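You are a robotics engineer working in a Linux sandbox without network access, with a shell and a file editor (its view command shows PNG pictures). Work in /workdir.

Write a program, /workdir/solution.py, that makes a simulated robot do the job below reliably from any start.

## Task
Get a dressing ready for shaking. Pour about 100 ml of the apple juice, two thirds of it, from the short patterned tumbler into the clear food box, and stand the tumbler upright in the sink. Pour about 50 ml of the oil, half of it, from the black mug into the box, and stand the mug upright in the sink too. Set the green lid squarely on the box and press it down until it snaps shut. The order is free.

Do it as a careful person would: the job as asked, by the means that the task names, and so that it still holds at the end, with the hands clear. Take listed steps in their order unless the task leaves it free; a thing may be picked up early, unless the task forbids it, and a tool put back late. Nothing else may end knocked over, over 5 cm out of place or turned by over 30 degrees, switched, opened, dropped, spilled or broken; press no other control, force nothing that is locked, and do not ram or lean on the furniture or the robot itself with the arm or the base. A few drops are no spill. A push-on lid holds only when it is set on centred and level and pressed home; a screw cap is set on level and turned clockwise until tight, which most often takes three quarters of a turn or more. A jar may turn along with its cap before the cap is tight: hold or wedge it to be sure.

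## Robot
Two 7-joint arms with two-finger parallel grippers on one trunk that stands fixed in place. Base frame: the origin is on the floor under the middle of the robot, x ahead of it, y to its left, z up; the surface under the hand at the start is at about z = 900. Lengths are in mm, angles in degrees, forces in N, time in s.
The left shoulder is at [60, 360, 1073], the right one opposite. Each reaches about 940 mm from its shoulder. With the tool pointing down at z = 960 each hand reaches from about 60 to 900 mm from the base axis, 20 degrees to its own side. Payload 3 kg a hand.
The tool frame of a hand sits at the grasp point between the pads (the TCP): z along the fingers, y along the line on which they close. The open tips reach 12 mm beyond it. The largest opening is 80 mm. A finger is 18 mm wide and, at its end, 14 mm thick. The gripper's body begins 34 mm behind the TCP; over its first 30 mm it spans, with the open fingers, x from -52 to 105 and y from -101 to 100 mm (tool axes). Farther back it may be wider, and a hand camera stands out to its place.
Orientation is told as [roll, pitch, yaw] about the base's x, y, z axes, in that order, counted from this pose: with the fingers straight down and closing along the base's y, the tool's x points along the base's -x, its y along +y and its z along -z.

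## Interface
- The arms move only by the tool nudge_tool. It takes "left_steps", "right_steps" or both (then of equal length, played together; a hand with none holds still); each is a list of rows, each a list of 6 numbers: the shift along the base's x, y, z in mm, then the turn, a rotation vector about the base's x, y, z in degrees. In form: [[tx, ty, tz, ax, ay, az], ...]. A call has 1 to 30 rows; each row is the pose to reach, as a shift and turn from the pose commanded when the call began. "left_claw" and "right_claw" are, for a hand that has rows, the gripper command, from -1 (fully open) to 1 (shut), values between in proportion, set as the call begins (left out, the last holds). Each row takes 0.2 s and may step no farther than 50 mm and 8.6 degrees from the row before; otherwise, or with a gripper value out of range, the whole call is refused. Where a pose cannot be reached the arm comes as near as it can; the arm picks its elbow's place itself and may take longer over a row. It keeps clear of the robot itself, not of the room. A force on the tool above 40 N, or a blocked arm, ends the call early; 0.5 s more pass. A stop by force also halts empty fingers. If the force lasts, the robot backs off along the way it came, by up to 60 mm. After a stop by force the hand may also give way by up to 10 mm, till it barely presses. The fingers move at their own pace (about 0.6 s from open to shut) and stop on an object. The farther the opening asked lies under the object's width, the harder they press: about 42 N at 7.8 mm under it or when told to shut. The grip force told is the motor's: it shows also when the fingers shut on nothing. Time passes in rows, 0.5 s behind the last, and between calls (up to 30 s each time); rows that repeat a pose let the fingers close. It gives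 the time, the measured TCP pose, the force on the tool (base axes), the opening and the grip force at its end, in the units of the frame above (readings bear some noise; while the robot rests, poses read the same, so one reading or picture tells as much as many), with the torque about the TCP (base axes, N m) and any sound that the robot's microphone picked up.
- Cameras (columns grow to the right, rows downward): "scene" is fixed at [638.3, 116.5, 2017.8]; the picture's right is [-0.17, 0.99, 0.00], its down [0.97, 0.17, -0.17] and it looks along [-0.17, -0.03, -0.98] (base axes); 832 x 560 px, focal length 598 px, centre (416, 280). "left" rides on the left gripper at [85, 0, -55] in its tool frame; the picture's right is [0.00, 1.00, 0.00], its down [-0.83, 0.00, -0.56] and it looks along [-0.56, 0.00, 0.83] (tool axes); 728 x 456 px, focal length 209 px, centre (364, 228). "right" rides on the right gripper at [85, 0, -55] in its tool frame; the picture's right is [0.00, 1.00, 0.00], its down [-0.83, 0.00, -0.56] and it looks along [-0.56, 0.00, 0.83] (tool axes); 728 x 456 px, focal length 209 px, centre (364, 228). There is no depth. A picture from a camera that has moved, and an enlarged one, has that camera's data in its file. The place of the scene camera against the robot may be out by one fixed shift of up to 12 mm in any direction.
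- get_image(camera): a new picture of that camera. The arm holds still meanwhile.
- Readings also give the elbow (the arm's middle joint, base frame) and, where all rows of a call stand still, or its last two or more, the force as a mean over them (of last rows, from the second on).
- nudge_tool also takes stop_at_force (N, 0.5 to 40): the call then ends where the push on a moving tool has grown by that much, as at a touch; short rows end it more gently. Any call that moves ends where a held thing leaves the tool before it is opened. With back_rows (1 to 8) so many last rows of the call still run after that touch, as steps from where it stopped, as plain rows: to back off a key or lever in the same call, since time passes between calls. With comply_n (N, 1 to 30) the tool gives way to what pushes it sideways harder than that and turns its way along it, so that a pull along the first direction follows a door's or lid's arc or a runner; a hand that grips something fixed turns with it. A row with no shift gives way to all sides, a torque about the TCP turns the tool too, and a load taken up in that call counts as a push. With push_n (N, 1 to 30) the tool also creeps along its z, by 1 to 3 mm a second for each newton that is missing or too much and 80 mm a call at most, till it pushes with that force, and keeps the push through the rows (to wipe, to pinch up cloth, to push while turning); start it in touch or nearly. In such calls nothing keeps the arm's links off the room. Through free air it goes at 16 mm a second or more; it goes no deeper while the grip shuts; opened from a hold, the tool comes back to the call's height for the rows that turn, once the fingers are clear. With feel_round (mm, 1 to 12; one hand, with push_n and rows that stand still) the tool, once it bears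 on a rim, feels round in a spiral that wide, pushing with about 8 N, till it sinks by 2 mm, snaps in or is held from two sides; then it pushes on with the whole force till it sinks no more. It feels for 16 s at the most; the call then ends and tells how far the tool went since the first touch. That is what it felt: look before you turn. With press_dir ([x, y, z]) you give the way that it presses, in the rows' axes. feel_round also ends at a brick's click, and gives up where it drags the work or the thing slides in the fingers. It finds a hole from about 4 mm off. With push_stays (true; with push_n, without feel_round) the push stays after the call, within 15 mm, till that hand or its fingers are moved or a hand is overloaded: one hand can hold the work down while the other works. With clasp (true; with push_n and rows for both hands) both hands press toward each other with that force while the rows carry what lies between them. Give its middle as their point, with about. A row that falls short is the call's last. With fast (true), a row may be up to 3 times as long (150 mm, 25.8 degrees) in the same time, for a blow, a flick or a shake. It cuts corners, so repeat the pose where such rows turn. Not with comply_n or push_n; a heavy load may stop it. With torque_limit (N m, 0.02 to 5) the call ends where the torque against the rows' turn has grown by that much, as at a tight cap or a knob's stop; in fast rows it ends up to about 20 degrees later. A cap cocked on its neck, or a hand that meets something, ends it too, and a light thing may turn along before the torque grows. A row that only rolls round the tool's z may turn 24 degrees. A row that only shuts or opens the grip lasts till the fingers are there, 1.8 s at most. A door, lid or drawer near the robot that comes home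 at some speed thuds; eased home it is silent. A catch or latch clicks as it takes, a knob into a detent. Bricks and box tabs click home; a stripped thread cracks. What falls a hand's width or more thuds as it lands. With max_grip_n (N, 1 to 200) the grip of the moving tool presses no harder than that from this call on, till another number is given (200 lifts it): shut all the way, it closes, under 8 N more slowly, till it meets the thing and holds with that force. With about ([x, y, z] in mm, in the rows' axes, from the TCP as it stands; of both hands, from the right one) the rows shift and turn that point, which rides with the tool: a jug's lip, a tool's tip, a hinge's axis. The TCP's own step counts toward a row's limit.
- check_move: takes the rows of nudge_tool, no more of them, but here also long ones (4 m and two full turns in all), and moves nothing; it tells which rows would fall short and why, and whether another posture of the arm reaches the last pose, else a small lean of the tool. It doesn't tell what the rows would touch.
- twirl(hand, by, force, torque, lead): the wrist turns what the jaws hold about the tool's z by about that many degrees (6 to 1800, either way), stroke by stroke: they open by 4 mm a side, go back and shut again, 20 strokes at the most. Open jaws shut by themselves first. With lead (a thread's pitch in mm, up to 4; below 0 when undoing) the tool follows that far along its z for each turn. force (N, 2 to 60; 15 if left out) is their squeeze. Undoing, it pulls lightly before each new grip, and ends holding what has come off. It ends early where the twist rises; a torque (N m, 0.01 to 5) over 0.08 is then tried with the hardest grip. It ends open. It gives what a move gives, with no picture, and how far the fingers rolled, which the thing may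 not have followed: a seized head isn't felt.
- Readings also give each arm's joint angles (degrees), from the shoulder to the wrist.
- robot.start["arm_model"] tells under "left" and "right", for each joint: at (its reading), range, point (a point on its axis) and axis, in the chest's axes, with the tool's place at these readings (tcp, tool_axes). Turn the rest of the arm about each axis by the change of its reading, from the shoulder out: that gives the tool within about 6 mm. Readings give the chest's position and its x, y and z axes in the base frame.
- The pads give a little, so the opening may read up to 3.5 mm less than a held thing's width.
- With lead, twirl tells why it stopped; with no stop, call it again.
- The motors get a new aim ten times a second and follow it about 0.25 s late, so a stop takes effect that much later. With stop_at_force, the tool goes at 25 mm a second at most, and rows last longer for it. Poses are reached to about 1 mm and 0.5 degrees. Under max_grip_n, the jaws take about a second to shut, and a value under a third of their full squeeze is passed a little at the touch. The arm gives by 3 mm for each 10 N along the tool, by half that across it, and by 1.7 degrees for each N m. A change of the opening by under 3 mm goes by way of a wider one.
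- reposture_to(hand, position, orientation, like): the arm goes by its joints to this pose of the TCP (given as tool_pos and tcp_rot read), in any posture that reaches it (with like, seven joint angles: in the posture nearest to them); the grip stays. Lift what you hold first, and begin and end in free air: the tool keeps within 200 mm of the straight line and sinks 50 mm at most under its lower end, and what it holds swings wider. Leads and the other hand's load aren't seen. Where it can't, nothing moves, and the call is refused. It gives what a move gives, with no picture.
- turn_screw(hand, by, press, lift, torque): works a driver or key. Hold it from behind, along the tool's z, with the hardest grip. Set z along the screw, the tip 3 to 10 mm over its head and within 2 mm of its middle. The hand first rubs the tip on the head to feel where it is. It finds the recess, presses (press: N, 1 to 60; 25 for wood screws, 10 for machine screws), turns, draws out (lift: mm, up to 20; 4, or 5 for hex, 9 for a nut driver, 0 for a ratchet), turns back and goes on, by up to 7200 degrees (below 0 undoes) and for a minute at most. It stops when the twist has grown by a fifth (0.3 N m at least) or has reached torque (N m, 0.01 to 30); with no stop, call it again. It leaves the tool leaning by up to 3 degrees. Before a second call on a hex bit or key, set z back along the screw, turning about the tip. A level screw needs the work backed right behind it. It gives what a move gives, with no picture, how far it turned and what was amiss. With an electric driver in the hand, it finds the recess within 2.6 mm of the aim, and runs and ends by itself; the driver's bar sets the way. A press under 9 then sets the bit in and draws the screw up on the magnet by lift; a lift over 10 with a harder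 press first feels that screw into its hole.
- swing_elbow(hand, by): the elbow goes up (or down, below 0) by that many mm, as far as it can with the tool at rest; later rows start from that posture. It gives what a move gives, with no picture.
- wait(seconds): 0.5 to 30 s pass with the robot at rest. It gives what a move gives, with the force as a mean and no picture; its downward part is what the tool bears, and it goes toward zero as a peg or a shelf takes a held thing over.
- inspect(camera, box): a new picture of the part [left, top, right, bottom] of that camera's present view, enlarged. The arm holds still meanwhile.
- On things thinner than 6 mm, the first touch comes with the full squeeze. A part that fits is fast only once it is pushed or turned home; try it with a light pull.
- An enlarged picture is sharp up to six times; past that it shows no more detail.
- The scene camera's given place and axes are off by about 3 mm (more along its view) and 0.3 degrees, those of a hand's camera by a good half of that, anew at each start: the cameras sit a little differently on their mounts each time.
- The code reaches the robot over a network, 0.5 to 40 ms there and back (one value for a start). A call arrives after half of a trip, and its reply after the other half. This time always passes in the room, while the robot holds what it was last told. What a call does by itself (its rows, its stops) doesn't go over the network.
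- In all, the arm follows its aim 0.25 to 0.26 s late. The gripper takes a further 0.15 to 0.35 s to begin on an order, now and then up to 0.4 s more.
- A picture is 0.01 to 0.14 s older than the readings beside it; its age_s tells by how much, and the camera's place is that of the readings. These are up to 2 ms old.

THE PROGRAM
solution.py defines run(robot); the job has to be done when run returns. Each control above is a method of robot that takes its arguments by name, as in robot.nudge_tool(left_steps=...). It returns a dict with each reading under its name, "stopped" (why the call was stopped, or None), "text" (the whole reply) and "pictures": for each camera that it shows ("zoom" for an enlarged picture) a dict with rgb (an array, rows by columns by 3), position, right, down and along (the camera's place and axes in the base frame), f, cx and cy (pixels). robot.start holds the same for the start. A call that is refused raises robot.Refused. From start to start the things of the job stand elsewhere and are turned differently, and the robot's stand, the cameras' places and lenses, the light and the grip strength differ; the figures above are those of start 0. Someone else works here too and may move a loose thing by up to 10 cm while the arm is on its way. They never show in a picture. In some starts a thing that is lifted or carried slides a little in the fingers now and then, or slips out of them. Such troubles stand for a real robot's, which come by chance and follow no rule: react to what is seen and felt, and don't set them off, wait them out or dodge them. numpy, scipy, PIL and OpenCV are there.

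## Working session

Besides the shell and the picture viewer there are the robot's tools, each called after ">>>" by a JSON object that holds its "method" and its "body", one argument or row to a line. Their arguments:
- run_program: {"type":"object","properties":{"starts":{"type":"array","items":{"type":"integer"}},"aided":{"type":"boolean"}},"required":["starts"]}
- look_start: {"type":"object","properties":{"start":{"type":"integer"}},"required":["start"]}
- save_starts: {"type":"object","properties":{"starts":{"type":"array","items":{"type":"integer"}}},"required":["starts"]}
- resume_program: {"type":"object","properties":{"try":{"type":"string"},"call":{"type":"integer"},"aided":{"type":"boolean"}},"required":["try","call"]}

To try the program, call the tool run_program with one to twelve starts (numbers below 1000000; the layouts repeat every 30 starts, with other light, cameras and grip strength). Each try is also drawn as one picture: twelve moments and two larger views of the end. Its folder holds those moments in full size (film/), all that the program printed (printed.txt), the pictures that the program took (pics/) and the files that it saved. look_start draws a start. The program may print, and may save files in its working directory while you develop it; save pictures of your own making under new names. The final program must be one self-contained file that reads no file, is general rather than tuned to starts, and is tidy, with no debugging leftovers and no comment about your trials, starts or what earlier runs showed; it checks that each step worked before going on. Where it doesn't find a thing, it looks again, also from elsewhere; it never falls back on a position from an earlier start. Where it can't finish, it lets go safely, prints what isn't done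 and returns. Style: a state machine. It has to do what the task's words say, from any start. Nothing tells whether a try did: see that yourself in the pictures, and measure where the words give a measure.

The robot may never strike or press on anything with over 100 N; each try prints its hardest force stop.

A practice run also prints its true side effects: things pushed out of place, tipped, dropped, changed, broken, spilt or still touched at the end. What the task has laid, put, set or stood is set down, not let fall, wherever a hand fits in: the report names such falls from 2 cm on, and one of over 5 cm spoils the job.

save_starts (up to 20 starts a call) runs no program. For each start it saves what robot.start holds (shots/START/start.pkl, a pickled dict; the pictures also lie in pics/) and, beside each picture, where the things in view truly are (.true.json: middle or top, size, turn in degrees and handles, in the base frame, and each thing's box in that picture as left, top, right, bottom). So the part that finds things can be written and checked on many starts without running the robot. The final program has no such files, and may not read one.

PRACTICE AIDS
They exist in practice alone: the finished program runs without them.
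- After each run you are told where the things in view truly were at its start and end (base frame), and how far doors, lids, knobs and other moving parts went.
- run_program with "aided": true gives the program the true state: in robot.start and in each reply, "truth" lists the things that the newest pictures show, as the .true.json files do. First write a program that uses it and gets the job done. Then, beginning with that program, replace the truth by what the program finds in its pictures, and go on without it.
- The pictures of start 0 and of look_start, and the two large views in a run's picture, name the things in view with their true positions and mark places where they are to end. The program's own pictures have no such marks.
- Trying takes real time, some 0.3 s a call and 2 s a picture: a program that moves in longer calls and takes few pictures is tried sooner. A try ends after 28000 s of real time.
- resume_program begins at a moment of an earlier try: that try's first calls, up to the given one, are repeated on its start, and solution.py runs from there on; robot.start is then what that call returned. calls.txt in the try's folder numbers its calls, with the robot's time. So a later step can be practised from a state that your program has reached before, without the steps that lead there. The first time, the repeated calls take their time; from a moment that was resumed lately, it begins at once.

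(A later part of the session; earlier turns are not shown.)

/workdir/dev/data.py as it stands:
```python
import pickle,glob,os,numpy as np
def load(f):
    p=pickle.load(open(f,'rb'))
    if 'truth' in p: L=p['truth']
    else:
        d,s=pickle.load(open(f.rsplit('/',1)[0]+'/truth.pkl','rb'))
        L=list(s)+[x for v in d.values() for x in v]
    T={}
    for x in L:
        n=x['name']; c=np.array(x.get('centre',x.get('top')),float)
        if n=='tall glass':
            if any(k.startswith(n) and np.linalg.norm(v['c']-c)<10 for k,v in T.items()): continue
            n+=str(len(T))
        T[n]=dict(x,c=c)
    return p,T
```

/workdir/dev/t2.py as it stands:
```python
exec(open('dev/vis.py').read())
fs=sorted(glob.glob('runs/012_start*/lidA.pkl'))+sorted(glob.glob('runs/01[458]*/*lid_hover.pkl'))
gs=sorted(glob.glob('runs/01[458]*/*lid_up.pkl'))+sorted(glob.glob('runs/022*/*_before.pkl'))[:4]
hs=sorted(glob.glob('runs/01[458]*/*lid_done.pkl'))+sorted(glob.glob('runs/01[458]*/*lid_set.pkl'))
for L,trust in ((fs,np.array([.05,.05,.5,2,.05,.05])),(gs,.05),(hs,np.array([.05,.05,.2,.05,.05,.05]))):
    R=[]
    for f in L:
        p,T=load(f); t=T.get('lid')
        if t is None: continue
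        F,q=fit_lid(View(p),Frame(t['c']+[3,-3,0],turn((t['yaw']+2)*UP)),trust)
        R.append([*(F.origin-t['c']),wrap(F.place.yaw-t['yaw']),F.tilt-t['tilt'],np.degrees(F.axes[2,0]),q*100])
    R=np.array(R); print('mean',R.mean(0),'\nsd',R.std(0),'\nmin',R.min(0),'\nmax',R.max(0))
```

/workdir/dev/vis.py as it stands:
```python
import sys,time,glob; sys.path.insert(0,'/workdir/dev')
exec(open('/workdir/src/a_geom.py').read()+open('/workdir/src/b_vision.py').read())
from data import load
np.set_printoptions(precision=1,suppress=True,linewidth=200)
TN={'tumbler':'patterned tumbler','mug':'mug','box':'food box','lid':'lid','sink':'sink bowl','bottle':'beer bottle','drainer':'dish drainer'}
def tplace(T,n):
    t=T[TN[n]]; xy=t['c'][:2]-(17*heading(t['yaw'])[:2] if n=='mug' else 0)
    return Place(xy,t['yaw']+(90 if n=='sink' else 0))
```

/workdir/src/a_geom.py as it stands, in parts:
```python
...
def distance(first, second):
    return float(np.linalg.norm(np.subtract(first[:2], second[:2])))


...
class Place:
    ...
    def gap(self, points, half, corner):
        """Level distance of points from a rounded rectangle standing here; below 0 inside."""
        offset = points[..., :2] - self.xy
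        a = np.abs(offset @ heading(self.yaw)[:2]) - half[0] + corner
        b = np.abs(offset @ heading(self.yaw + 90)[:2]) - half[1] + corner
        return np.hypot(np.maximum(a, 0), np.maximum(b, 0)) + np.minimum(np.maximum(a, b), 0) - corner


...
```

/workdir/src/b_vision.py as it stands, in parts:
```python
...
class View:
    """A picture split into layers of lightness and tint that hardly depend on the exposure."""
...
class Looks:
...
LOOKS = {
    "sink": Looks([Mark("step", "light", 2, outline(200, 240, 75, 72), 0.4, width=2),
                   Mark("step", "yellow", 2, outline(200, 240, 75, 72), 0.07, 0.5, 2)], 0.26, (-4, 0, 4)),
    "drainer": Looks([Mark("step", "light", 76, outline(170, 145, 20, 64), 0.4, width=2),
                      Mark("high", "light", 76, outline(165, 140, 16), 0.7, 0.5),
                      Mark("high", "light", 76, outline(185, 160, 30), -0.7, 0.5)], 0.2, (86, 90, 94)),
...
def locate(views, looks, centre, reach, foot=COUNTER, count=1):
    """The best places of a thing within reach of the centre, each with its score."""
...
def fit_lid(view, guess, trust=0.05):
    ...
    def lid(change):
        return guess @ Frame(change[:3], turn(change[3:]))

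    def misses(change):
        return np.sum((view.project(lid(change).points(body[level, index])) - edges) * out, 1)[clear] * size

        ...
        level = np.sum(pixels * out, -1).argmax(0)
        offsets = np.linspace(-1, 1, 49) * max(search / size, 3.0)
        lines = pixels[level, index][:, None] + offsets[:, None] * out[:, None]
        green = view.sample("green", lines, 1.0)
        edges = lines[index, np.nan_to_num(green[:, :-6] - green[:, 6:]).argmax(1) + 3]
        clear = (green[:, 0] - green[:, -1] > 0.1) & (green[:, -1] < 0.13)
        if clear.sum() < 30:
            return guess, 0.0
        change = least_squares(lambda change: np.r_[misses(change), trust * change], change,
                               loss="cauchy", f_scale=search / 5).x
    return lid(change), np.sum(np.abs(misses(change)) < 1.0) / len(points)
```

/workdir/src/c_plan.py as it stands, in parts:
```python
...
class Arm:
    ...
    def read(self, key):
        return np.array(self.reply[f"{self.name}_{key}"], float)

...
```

View /workdir/start0/pics/000_scene.png

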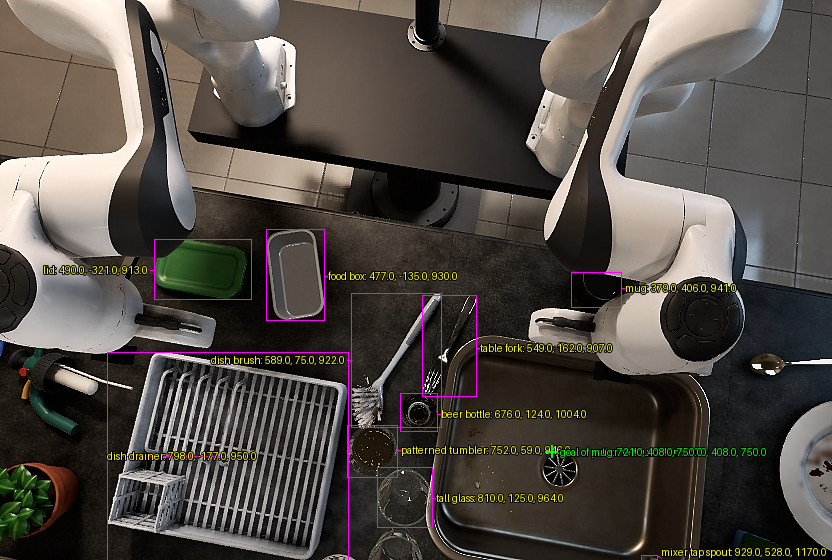

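```bash
cd /workdir; sed -n '/def cup/,/def lid/p' src/x_aided2.py; ls runs | tr '\n' ' ' | cut -c1-1500; echo; ls runs/018_start16 runs/012_start1; grep -h -E "^width|floor|lid width|lid touch|press" runs/018*/log.txt | cut -c1-150 | head -50
```

```text
    def cup(s,cup):
        L=s.left; room=s.room
        for attempt in range(3):
            hold=plan_pinch(L,room,cup); xy=room.places[cup.name].xy.copy(); g=hold.standing(L,xy,COUNTER)
            L.move([at_height(L.pose,1150),at_height(g,1150)],opening=24); s.pic('left',cup.name+'_hover')
            if np.linalg.norm(room.places[cup.name].xy-xy)>2: continue
            L.move([at_height(g,g[2]+50)],speed=120); s.pic('left',cup.name+'_near')
            if np.linalg.norm(room.places[cup.name].xy-xy)>2: continue
            break
        log('touch',L.feel(g,6)); s.held=cup.name; L.grip(0); log('width',L.width)
        L.move([at_height(g,g[2]+25)],speed=80); s.pic('left',cup.name+'_up')
        del room.places[cup.name]
        log('full',[round(L.weigh(5)) for k in range(8)])
        L.move([at_height(g,1120)],speed=120)
        for attempt in range(3):
            box=room.places['box']
            pour,route=plan_pour(L,room,hold); L.move(route,speed=150,spin=30); s.pic('right',cup.name+'_ready',[182,70,546,298]); s.pic('left',cup.name+'_ready')
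            if np.linalg.norm(room.places['box'].xy-box.xy)<3: break
        def series(tag,n,T):
            v=[]
            for k in range(n): L.weigh(T); v.append(L.read('mean force')*GRAMS_PER_N)
            v=np.array(v); log(tag,'z',-v[:,2],'mean',-v.mean(0),'sd',v.std(0,ddof=1))
        series('ready',12,5)
        for tilt,n in ((cup.tilt,20),(100,15)):
            up=pour.poses(L,np.r_[np.arange(30,cup.tilt-14,6),np.arange(cup.tilt-14,tilt+.1,3.5)])
            up[:,3]=L.pose[3]+wrap(up[:,3]-L.pose[3])
            L.play(list(up)+[up[-1]]*n); s.pic('right',cup.name+'_pour',[182,70,546,298]); log('true tilt',tilt,s.T[cup.name]['tilt'])
            dn=pour.poses(L,np.linspace(tilt,25,12)[1:]); dn[:,3]=L.pose[3]+wrap(dn[:,3]-L.pose[3])
            L.play(dn); series('after',10,5)
        spot,route=plan_set_down(L,room,hold)
        L.move([*route[:-1],shifted(route[-1],20*UP)],speed=150,spin=35); s.pic('left',cup.name+'_low')
        log('floor',L.feel(shifted(route[-1],-15*UP),3,step=3),L.pose,route[-1]); L.grip(24)
        L.move([shifted(L.pose,40*UP)],speed=80); L.move([at_height(L.pose,1060)]); s.pic('left',cup.name+'_left')
    def lid(s):
003_start0 004_start0 005_start0 006_start0 007_start0 008_start0 009_start0 010_start0 011_start0 012_start1 012_start10 012_start11 012_start12 012_start2 012_start3 012_start4 012_start5 012_start6 012_start7 012_start8 012_start9 013_start0 013_start1 013_start2 013_start3 014_start0 014_start1 014_start2 014_start3 015_start4 015_start5 015_start6 015_start7 016_start4 017_start4 018_start10 018_start11 018_start12 018_start13 018_start14 018_start15 018_start16 018_start17 018_start4 018_start7 018_start8 018_start9 019_start16 020_start16 021_start16 022_start16 023_start16 024_start16 

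runs/012_start1:
L1.pkl
L2.pkl
L2z.pkl
R1.pkl
S.pkl
boxA.pkl
boxB.pkl
calls.txt
film
film.png
lidA.pkl
mugA.pkl
mugB.pkl
pics
printed.txt
solution.py
truth.pkl
tumA.pkl
tumB.pkl

runs/018_start16:
01_scene.pkl
02_R1.pkl
03_L2.pkl
04_watch.pkl
05_tumbler_hover.pkl
06_tumbler_near.pkl
07_tumbler_up.pkl
08_tumbler_high.pkl
09_tumbler_ready.pkl
10_tumbler_tilt.pkl
11_tumbler_low.pkl
12_tumbler_left.pkl
13_mug_hover.pkl
14_mug_near.pkl
15_mug_up.pkl
16_mug_high.pkl
17_mug_ready.pkl
18_mug_tilt.pkl
19_mug_low.pkl
20_mug_left.pkl
21_lid_hover.pkl
22_lid_near.pkl
23_lid_up.pkl
24_lid_over.pkl
25_lid_low.pkl
26_lid_set.pkl
27_lid_done.pkl
calls.txt
film
film.png
log.txt
pics
printed.txt
solution.py
width 6.0
floor True [567.  263.2 819.7  35.7   4.9  16.7] [567.2 262.7 820.   35.7   5.1  17. ]
width 5.0
floor True [ 586.6  418.6  803.3 -128.7    0.2    0.4] [ 585.5  419.1  803.  -129.     0.     0. ]
lid touch True [ 349.1 -370.2  929.5   90.    -3.8   -2.9]
lid width 10.8 [-1.5 -0.5  5.4]
press True [ 411.3 -170.9  985.1  144.9   -0.1   -0.2] [0.5 0.2 3.2]
width 6.1
floor True [ 611.1  389.   827.2 -164.2    4.9   16.8] [ 611.4  388.7  820.  -164.3    5.1   17. ]
width 6.1
floor True [ 628.8  503.5  816.4 -120.9    0.     0.2] [ 628.6  503.4  803.  -121.     0.     0. ]
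lid touch True [ 398.4 -270.1  929.7   90.    -4.1   -2.8]
lid width 11.1 [-2.4 -0.5  7.1]
press True [423.9 -92.9 983.2  20.9  -0.4   0. ] [ 0.4 -0.2  3.5]
width 5.8
floor True [629.2 408.4 832.5 115.5   4.9  16.9] [629.5 408.6 820.  115.7   5.1  17. ]
width 5.9
floor True [ 635.7  519.9  807.4 -128.6    0.1   -0.2] [ 635.5  519.1  803.  -129.     0.     0. ]
lid touch True [ 397.9 -272.   929.5   89.9   -4.    -2.8]
lid width 10.7 [-0.7 -0.6  5.2]
press True [442.  -91.4 976.2  32.    0.1  -0.2] [-0.3 -0.7  1.1]
width 4.8
floor True [ 678.   273.   825.4 -120.5   -5.    16.9] [ 678.   274.5  820.  -120.7   -5.1   17. ]
width 4.2
floor True [ 687.2  423.5  803.3 -123.9   -0.1   -0.1] [ 687.5  421.8  803.  -124.     0.     0. ]
lid touch True [ 448.8 -370.4  929.7   89.7   -4.1   -2.7]
lid width 11.0 [-1.1 -0.1  5.8]
press True [ 458.4 -194.6  985.6    6.     0.1    0.1] [0.7 0.5 0.5]
width 5.9
width 6.1
floor True [ 611.4  339.4  820.4 -164.3    4.9   17. ] [ 611.4  338.7  820.  -164.3    5.1   17. ]
width 4.0
floor True [643.6 481.4 803.1  35.9   0.4  -0.1] [643.3 482.3 803.   36.    0.    0. ]
lid touch True [ 397.  -320.8  929.5   89.6   -3.9   -2.8]
lid width 11.2 [ 0.3 -0.9  5.9]
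press True [ 483.3 -132.9  976.2   96.    -0.3    0. ] [-0.4 -1.2  0.5]
width 6.0
floor True [628.6 409.6 819.6 115.5   4.9  16.9] [629.5 408.6 820.  115.7   5.1  17. ]
width 5.2
floor True [ 636.2  519.4  804.7 -128.5    0.1    0.1] [ 635.5  519.1  803.  -129.     0.     0. ]
lid touch True [ 397.1 -269.5  929.7   89.9   -4.3   -2.7]
lid width 10.8 [0.  1.8 7.7]
press True [466.5 -67.1 985.   18.1   0.1  -0.5] [-0.6  0.   2.7]
width 6.0
floor True [ 611.2  389.   823.3 -164.3    5.    16.9] [ 611.4  388.7  820.  -164.3    5.1   17. ]
width 5.9
floor True [635.3 518.4 806.7  49.    0.4  -0. ] [634.7 518.1 803.   49.    0.    0. ]
lid touch True [ 397.9 -271.   929.4   89.7   -4.    -2.4]
lid width 10.9 [0.3 0.  5.3]
width 5.5
```

```bash
cd /workdir; cat runs/015*/printed.txt | cut -c1-220 | head -70
```

```text
(no output)
```

```bash
cd /workdir; cat runs/015*/log.txt 2>/dev/null | cut -c1-200 | head -70; grep -l "left the tool" runs/*/log.txt runs/*/printed.txt; grep -h -B6 -A6 "left the tool" runs/018*/log.txt | cut -c1-260 | head -60
```

```text
empty [ -5.1  -3.1  -8.2   3.1   1.   -0.  -11.2  -6.1  -2.  -13.3  -1.  -12.2] -4.84 5.2
empty [ -0.   -6.1  -5.1   7.1   4.1   9.2  -6.1  -7.1 -10.2   6.1  -1.   -0. ] -0.76 6.05
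empty [-5.1  3.1  3.1 -8.2 -0.   4.1 -0.  -0.   1.  -5.1 -0.   6.1] -0.08 4.0
pinch tumbler 352.5 [690.2 104.  980.  -98.2  -5.1  15. ] -0.39 -0.39 -0.58
touch False
width 4.5
     tumbler_up tumbler [652. 109. 972.] -78.0 2
full [475, 492, 481, 482, 477, 493, 492, 492]
pour 260.0 25 -0.75 [ 21.4  38.1 100.1  36.9  35.   37.8] [20.8 27.  49.7 50.7 45.9 25.2] [ 500.6   35.4 1160.   -65.2    6.6   20. ]
  NOTE t 274.8 [] stopped in row 1 (left hand): the held thing left the tool; the comman [ 690.3  103.3 1119.3]
TROUBLE the left hand stopped on its way: stopped in row 1 (left hand): the held thing left the tool; the commanded pose is now the measured one
empty [ -6.1   3.1 -11.2  -2.   -0.   -8.2  -4.1   5.1  -3.1   1.    7.1   4.1] -1.19 5.38
empty [ 12.2 -12.2  -5.1  -4.1  -7.1  -7.1   1.    2.    2.   -7.1   5.1   7.1] -1.1 6.87
empty [ -2.  -14.3  -4.1   2.    7.1   4.1  -6.1 -11.2  -4.1  -1.   -7.1 -15.3] -4.33 6.69
pinch tumbler 270.0 [ 752.    70.5  980.  -180.7   -5.1   15. ] -0.17 -0.17 -0.26
touch False
width 3.9
     tumbler_up tumbler [753. 109. 970.] -77.0 0
full [477, 474, 492, 483, 481, 507, 487, 490]
pour 30.0 -25 -0.63 [21.4 44.5 74.  36.7 34.8 37.4] [27.5 30.3 31.4 31.8 34.6 32.1] [ 612.5  -19.4 1160.  -196.9    6.3    9.5]
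     tumbler_ready tumbler [ 480.  -88. 1036.] -109.0 25
     tumbler_ready tumbler [ 480.  -88. 1036.] -109.0 25
ready z [493.4 496.4 494.4 499.5 489.3 492.4 485.2 485.2 483.2 477.1 480.1 481.1] mean [  0.3  -0.6 488.1] sd [4.4 6.4 7.1]
     tumbler_pour tumbler [ 480.  -88. 1029.] -87.0 66
true tilt 68.0 66
after z [395.5 391.4 389.4 392.5 399.6 384.3 389.4 388.4 392.5 388.4] mean [ -0.7   1.6 391.1] sd [10.9  9.2  4.2]
  moved tumbler_pour bottle [ 676.  174. 1004.] -> [ 677.  176. 1004.] -90.0 tilt 1
     tumbler_pour tumbler [ 497.  -77. 1049.] -51.0 97
true tilt 100 97
after z [334.4 332.3 324.2 322.1 332.3 330.3 334.4 331.3 329.3 342.5] mean [  0.7  -2.7 331.3] sd [5.2 5.1 5.6]
set Place(xy=array([646., 393.]), yaw=-18.0) -0.36 [40.2 50.  32.6 38.  28.5] [33.4 27.  33.2 42.8 50.6] [ 576.2  132.3 1110.  -166.9    6.3    9.5] [ 679.3  373.8  830.  -120.7   -5.1   15. ]
  moved tumbler_low bottle [ 677.  176. 1004.] -> [ 676.  174. 1004.] -90.0 tilt 0
     tumbler_low tumbler [646. 395. 814.] -16.0 3
  NOTE t 488.9 [] stopped in row 9 (left hand): the force on the tool changed by as much [679.5 374.  831.8]
floor True [ 679.5  374.   831.8 -120.6   -5.    14.9] [ 679.3  373.8  830.  -120.7   -5.1   15. ]
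     tumbler_left tumbler [647. 396. 796.] -17.0 0
pinch mug -260.0 [472.2 502.4 969.   10.    0.    0. ] -0.0 -0.0 -0.0
     mug_hover tumbler [647. 396. 796.] -17.0 0
     mug_near tumbler [647. 396. 796.] -17.0 0
touch False
width 4.3
     mug_up mug [463. 458. 966.] -154.0 0
full [381, 386, 364, 382, 377, 384, 390, 384]
pour -150.0 25 -0.25 [151.  132.8  57.2  37.   35.1  35.6] [40.6 30.9 24.5 38.8 41.9 33.6] [ 401.9  219.5 1115.   -37.5   11.3    5.3]
     mug_ready mug [ 521.  -43. 1036.] 111.0 26
     mug_ready mug [ 521.  -43. 1036.] 111.0 26
ready z [382.3 383.3 382.3 380.2 388.4 380.2 379.2 383.3 377.2 380.2 379.2 373.1] mean [  1.    0.7 380.7] sd [7.6 7.6 3.7]
     mug_pour mug [ 520.  -44. 1037.] 116.0 69
true tilt 69.0 69
after z [346.6 360.9 345.6 355.8 347.6 349.6 341.5 361.9 332.3 338.4] mean [  1.6   2.1 348. ] sd [10.5  8.9  9.5]
     mug_pour mug [ 504.  -54. 1050.] 121.0 97
true tilt 100 97
after z [287.5 283.4 290.5 295.6 292.6 288.5 289.5 300.7 292.6 286.4] mean [ -1.6  -2.1 290.7] sd [6.7 7.8 4.9]
set Place(xy=array([646., 523.]), yaw=150.0) -1.04 [40.2 45.5 47.5 47.5 21. ] [39.8 17.1 37.3 49.6 53.5] [ 503.1  241.8 1079.9  -67.5   11.3    5.3] [674.7 547.1 819.  -50.    0.    0. ]
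     mug_low mug [633. 535. 810.] 145.0 1
  NOTE t 768.4 [] stopped in row 9 (left hand): the force on the tool changed by as much [674.9 548.2 820.8]
floor True [674.9 548.2 820.8 -49.9   0.    0.1] [674.7 547.1 819.  -50.    0.    0. ]
     mug_left mug [633. 534. 791.] 145.0 0
empty [-14.3  -5.1  -2.    6.1   3.1  -6.1  -9.2  -3.1  -3.1   2.    5.1 -11.2] -3.14 6.18
empty [ 1.  -8.2 -5.1 -0.  -9.2  5.1  1.  11.2 -1.   7.1 -4.1 15.3] 1.1 7.18
empty [  9.2   2.    1.    9.2   1.   -4.1  23.4  14.3   9.2   7.1  10.2 -18.3] 5.35 9.9
pinch tumbler 165.0 [ 714.8   19.   980.  -104.3    5.1   15. ] -1.55 -1.55 -2.32
touch False
width 5.6
     tumbler_up tumbler [752.  10. 972.] -77.0 1
full [488, 491, 492, 488, 478, 485, 489, 485]
pour 90.0 25 -0.88 [18.6 24.8 21.8 36.8 35.  37.6] [22.3 25.2 44.7 46.7 48.5 54.5] [ 479.3  -88.7 1100.9  -65.6   -6.3    9.5]
     tumbler_ready tumbler [ 479. -178. 1035.] 3.0 23
     tumbler_ready tumbler [ 479. -178. 1035.] 3.0 23
ready z [480.1 486.2 500.5 475.  491.3 475.  479.1 487.3 491.3 481.1 483.2 488.3] mean [  1.3   0.  484.9] sd [7.7 6.5 7.5]
runs/015_start4/log.txt
runs/018_start14/log.txt
runs/018_start17/log.txt
runs/005_start0/printed.txt
runs/006_start0/printed.txt
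runs/016_start4/printed.txt
pinch tumbler 165 [ 616.3   68.6  970.  -104.3    5.1   17. ] -2.12 -2.12 -3.17
touch False
width 5.9
     tumbler_up tumbler [-7.  35.7 25.5] tilt 1 w 5.9 f 24.7 t 21.5 z 995.4
  NOTE t 23.5 [] stopped in row 8 (left hand): the held thing left the tool; the comman [ 615.5   68.3 1099. ]
TROUBLE the left hand stopped on its way: stopped in row 8 (left hand): the held thing left the tool; the commanded pose is now the measured one
  moved trouble bottle [ 576.  124. 1004.] -> [ 574.  127. 1004.] -94.0 tilt 0
     trouble tumbler [-58.5 -40.1 137.9] tilt 0 w 0.0 f 17.3 t 25.0 z 1098.0
{'name': 'patterned tumbler', 'centre': [586.0, 60.0, 946.0], 'size': [83.0, 83.0, 93.0], 'yaw': -91.0, 'tilt': 0, 'foot_top_z': [900.0, 993.0], 'c': array([586.,  60., 946.])}
--
  moved mug_left mug [623. 544. 808.] -> [624. 543. 791.] 5.0 tilt 0
  NOTE t 118.4 [] stopped in row 18 (right hand): the force on the tool changed by as mu [ 397.9 -271.   929.4]
lid touch True [ 397.9 -271.   929.4   89.7   -4.    -2.4]
lid width 10.9 [0.3 0.  5.3]
     lid_up lid [  0.2 -43.3  17.7] tilt 5 w 10.9 f 28.9 t 123.6 z 1040.5
lid {'name': 'lid', 'centre': [443.0, -271.0, 1026.0], 'size': [170.0, 98.0, 17.0], 'yaw': -90.0, 'tilt': 5, 'foot_top_z': [1010.0, 1043.0], 'c': array([ 443., -271., 1026.])} 10.9
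  NOTE t 125.8 ['heard: thud'] stopped in row 9 (right hand): the held thing left the tool; the comma [ 444.5 -146.8 1039.1]
TROUBLE the right hand stopped on its way: stopped in row 9 (right hand): the held thing left the tool; the commanded pose is now the measured one
     trouble lid [ 66.4 -53.8 128.9] tilt 3 w 0.0 f 20.4 t 125.8 z 1039.1
{'name': 'lid', 'centre': [452.0, -236.0, 913.0], 'size': [170.0, 98.0, 17.0], 'yaw': -115.0, 'tilt': 3, 'foot_top_z': [900.0, 927.0], 'c': array([ 452., -236.,  913.])}
```

```bash
cd /workdir; python - <<'E'
import re
s=open('src/b_vision.py').read()
old=s[s.index("        change = least_squares(lambda"):s.index("    return lid(change), np.sum")]
new='''        scale = search / 3
        change = least_squares(lambda change: np.r_[scale * np.arctan(misses(change) / scale), trust * change], change).x
'''
s=s.replace(old,new); open('src/b_vision.py','w').write(s)
E
python dev/t2.py
cat > dev/t3.py <<'E'
exec(open('dev/vis.py').read())
F={'R1':(480,-220),'L1':(550,400),'L2':(720,-20)}
for s in map(int,sys.argv[1:]):
    V={}
    for k in F: p,T=load(f'runs/012_start{s}/{k}.pkl'); V[k]=View(p)
    print('start',s)
    for n in ('sink','drainer','box','lid','mug','tumbler'):
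        t0=time.time(); R=[]
        for k in F:
            for pl,sc in locate([V[k]],LOOKS[n],np.array(F[k],float),280,count=3):
                if n not in('sink','drainer') and (tplace(T,'sink').gap(pl.xy,(200,240),75)<0 or tplace(T,'drainer').gap(pl.xy,(170,145),20)<0): continue
                R.append((round(sc,2),k,round(distance(pl.xy,tplace(T,n).xy)) if TN[n] in T else -1))
        R.sort(reverse=True); print('  ',n,R[:4],round(time.time()-t0,1))
E
(python dev/t3.py 1 2 3 4 5 6 > /tmp/a.txt &  python dev/t3.py 7 8 9 10 11 12 > /tmp/b.txt; wait); cat /tmp/a.txt /tmp/b.txt | grep -v start | sort -s -k1,1 | tr -d "'"
```

```text
mean [-0.5  1.5  1.7  0.3 -0.3 -2.7 86.6] 
sd [1.  1.2 1.6 0.3 0.8 0.8 5.1] 
min [-2.7 -0.5 -0.9 -0.6 -2.  -4.  76.7] 
max [ 1.2  3.8  6.   0.9  1.1 -1.  97.4]
mean [ 1.7  1.6  0.5 -1.3 -0.5 -1.2 75.5] 
sd [1.3 1.6 1.2 1.4 1.4 1.8 8.8] 
min [-0.7 -0.9 -1.5 -5.  -3.8 -2.5 56. ] 
max [ 5.6  6.   2.9  0.9  1.3  3.6 91.4]
mean [-0.4  1.5  1.6  0.3  1.7  1.5 86. ] 
sd [1.3 1.2 3.  0.5 3.3 2.4 9.8] 
min [-2.8 -0.7 -3.6 -0.6 -7.1 -2.8 61.2] 
max [ 2.3  3.8  7.   1.7  9.7  8.6 99.1]
   box [(0.59, R1, 3), (0.32, L2, 2), (0.25, L1, 319), (0.23, L1, 278)] 1.6
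   box [(0.56, L2, 4), (0.44, R1, 6), (0.3, L1, 371), (0.29, L1, 343)] 1.6
   box [(0.63, R1, 3), (0.35, R1, 173), (0.33, L1, 358)] 1.5
   box [(0.6, R1, 1)] 1.6
   box [(0.59, R1, 4), (0.54, L2, 4), (0.36, R1, 334), (0.28, L1, 308)] 1.6
   box [(0.59, R1, 3), (0.58, L2, 3), (0.33, L1, 353), (0.29, L1, 890)] 1.6
   box [(0.56, R1, 4)] 1.6
   box [(0.59, R1, 5), (0.26, L1, 352)] 1.6
   box [(0.56, R1, 3), (0.25, L1, 930)] 1.6
   box [(0.61, R1, 2)] 1.7
   box [(0.59, R1, 3), (0.23, L1, 297)] 1.6
   box [(0.61, R1, 2), (0.37, L2, 2)] 1.6
   drainer [(0.4, L2, 2), (0.35, R1, 6), (0.26, L2, 108), (0.25, L2, 62)] 1.6
   drainer [(0.35, L2, 4), (0.27, R1, 48), (0.24, L2, 112), (0.24, L1, 561)] 1.6
   drainer [(0.31, R1, 49), (0.31, L2, 27), (0.26, R1, 73), (0.25, L2, 177)] 1.5
   drainer [(0.44, L2, 4), (0.36, R1, 4), (0.33, L2, 107), (0.32, L2, 160)] 1.5
   drainer [(0.34, R1, 48), (0.34, L2, 29), (0.25, L1, 566), (0.23, L2, 114)] 1.5
   drainer [(0.33, R1, 50), (0.3, L2, 15), (0.26, R1, 72), (0.25, L2, 177)] 1.5
   drainer [(0.38, R1, 40), (0.35, L2, 19), (0.23, R1, 115), (0.23, L1, 558)] 1.6
   drainer [(0.47, L2, 0), (0.34, R1, 6), (0.31, L2, 71), (0.29, L2, 63)] 1.6
   drainer [(0.37, L2, 3), (0.27, R1, 6), (0.26, L2, 172), (0.25, L2, 101)] 1.6
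   drainer [(0.43, L2, 2), (0.31, R1, 2), (0.27, L2, 176), (0.25, L2, 95)] 1.6
   drainer [(0.36, R1, 41), (0.35, L2, 8), (0.26, L1, 561), (0.24, R1, 115)] 1.5
   drainer [(0.37, L2, 10), (0.31, R1, 41), (0.27, L1, 560), (0.25, L2, 158)] 1.5
   lid [(0.66, R1, 1), (0.37, R1, 39), (0.37, R1, 35), (0.14, L2, 84)] 0.6
   lid [(0.63, L2, 6), (0.62, R1, 3), (0.42, L2, 31), (0.4, R1, 34)] 0.6
   lid [(0.64, R1, 2), (0.38, R1, 38), (0.37, R1, 37), (0.34, L2, 61)] 0.6
   lid [(0.66, R1, 3), (0.39, R1, 33), (0.37, R1, 39), (0.19, L2, 39)] 0.6
   lid [(0.68, L2, 6), (0.63, R1, 2), (0.4, L2, 48), (0.37, R1, 37)] 0.6
   lid [(0.63, R1, 4), (0.4, R1, 33), (0.37, R1, 36), (0.32, L2, 59)] 0.6
   lid [(0.65, L2, 5), (0.63, R1, 4), (0.42, L2, 45), (0.38, R1, 40)] 0.6
   lid [(0.64, R1, 1), (0.37, R1, 33), (0.36, R1, 39), (0.14, L2, 82)] 0.6
   lid [(0.58, R1, 1), (0.36, R1, 39), (0.35, R1, 37), (0.11, L2, 96)] 0.6
   lid [(0.61, R1, 2), (0.37, R1, 41), (0.33, R1, 38), (0.1, L2, 99)] 0.6
   lid [(0.63, R1, 1), (0.59, L2, 3), (0.38, R1, 37), (0.37, R1, 38)] 0.6
   lid [(0.66, R1, 2), (0.59, L2, 1), (0.38, R1, 38), (0.38, R1, 35)] 0.6
   mug [(0.64, L1, 1), (0.31, L2, 609), (0.31, L1, 490), (0.28, R1, 498)] 0.2
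   mug [(0.54, L1, 4), (0.33, R1, 512), (0.3, R1, 572), (0.3, L1, 118)] 0.2
   mug [(0.67, L1, 2), (0.35, L2, 569), (0.31, R1, 590), (0.31, R1, 492)] 0.2
   mug [(0.7, L1, 1), (0.37, L1, 351), (0.27, R1, 930), (0.24, R1, 716)] 0.2
   mug [(0.58, L1, 4), (0.32, R1, 585), (0.29, R1, 708), (0.29, L1, 277)] 0.2
   mug [(0.51, L1, 2), (0.33, L2, 378), (0.31, R1, 390), (0.3, L1, 96)] 0.2
   mug [(0.51, L1, 1), (0.29, R1, 1020), (0.27, L2, 827), (0.26, R1, 786)] 0.2
   mug [(0.67, L1, 2), (0.32, L1, 507), (0.3, L2, 566), (0.28, R1, 666)] 0.2
   mug [(0.53, L1, 3), (0.3, L2, 486), (0.27, R1, 906), (0.26, R1, 604)] 0.2
   mug [(0.65, L1, 4), (0.34, L2, 480), (0.32, R1, 422), (0.3, R1, 637)] 0.2
   mug [(0.62, L1, 1), (0.27, R1, 693)] 0.2
   mug [(0.65, L1, 1), (0.28, L2, 332), (0.26, R1, 950), (0.25, R1, 646)] 0.2
   sink [(0.32, L1, 2), (0.21, L2, 171), (0.19, L2, 534), (0.19, L1, 88)] 1.7
   sink [(0.34, L1, 4), (0.2, L1, 72), (0.16, L2, 670), (0.16, L1, 109)] 1.6
   sink [(0.39, L1, 1), (0.21, L2, 161), (0.21, L1, 107), (0.21, L1, 75)] 1.6
   sink [(0.4, L1, 3), (0.24, L1, 75), (0.19, L1, 81), (0.16, L2, 668)] 1.6
   sink [(0.32, L1, 2), (0.19, L2, 541), (0.18, L2, 676), (0.18, L1, 75)] 1.8
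   sink [(0.43, L1, 2), (0.26, L2, 160), (0.25, L1, 97), (0.25, L1, 75)] 1.6
   sink [(0.36, L1, 1), (0.17, L1, 74), (0.16, R1, 717), (0.15, L1, 82)] 1.7
   sink [(0.4, L1, 2), (0.23, L1, 97), (0.22, L2, 171), (0.2, L2, 531)] 1.7
   sink [(0.36, L1, 4), (0.21, L2, 164), (0.21, L1, 103), (0.19, L1, 77)] 1.7
   sink [(0.42, L1, 5), (0.22, L1, 98), (0.22, L1, 72), (0.2, L2, 160)] 1.7
   sink [(0.4, L1, 2), (0.23, L1, 76), (0.19, L2, 659), (0.19, L2, 626)] 1.6
   sink [(0.37, L1, 2), (0.21, L1, 75), (0.18, L1, 85), (0.17, L2, 680)] 1.7
   tumbler [(0.42, L2, 1), (0.4, L1, 225), (0.39, R1, 533), (0.37, R1, 8)] 0.2
   tumbler [(0.35, L2, 20), (0.34, L2, 263), (0.29, L2, 206), (0.24, R1, 596)] 0.2
   tumbler [(0.43, L2, 1), (0.36, L2, 325), (0.36, L2, 275), (0.25, R1, 541)] 0.2
   tumbler [(0.45, L2, 3), (0.42, L1, 223), (0.39, R1, 536), (0.32, L2, 276)] 0.2
   tumbler [(0.4, L2, 3), (0.29, L2, 214), (0.28, R1, 538), (0.27, R1, 599)] 0.2
   tumbler [(0.46, L2, 1), (0.37, L2, 325), (0.37, L2, 271), (0.19, R1, 445)] 0.2
   tumbler [(0.41, L2, 1), (0.31, L2, 210), (0.3, L2, 255), (0.26, R1, 483)] 0.2
   tumbler [(0.49, L2, 1), (0.42, L1, 230), (0.4, R1, 532), (0.38, L2, 285)] 0.2
   tumbler [(0.41, L1, 223), (0.4, L2, 2), (0.33, L2, 389), (0.33, L2, 277)] 0.2
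   tumbler [(0.45, L1, 225), (0.43, L2, 4), (0.35, L2, 281), (0.34, L1, 682)] 0.2
   tumbler [(0.41, L2, 2), (0.33, L2, 208), (0.32, L2, 276), (0.26, R1, 532)] 0.2
   tumbler [(0.49, L2, 1), (0.34, L2, 271), (0.33, L2, 209), (0.26, R1, 520)] 0.2
```

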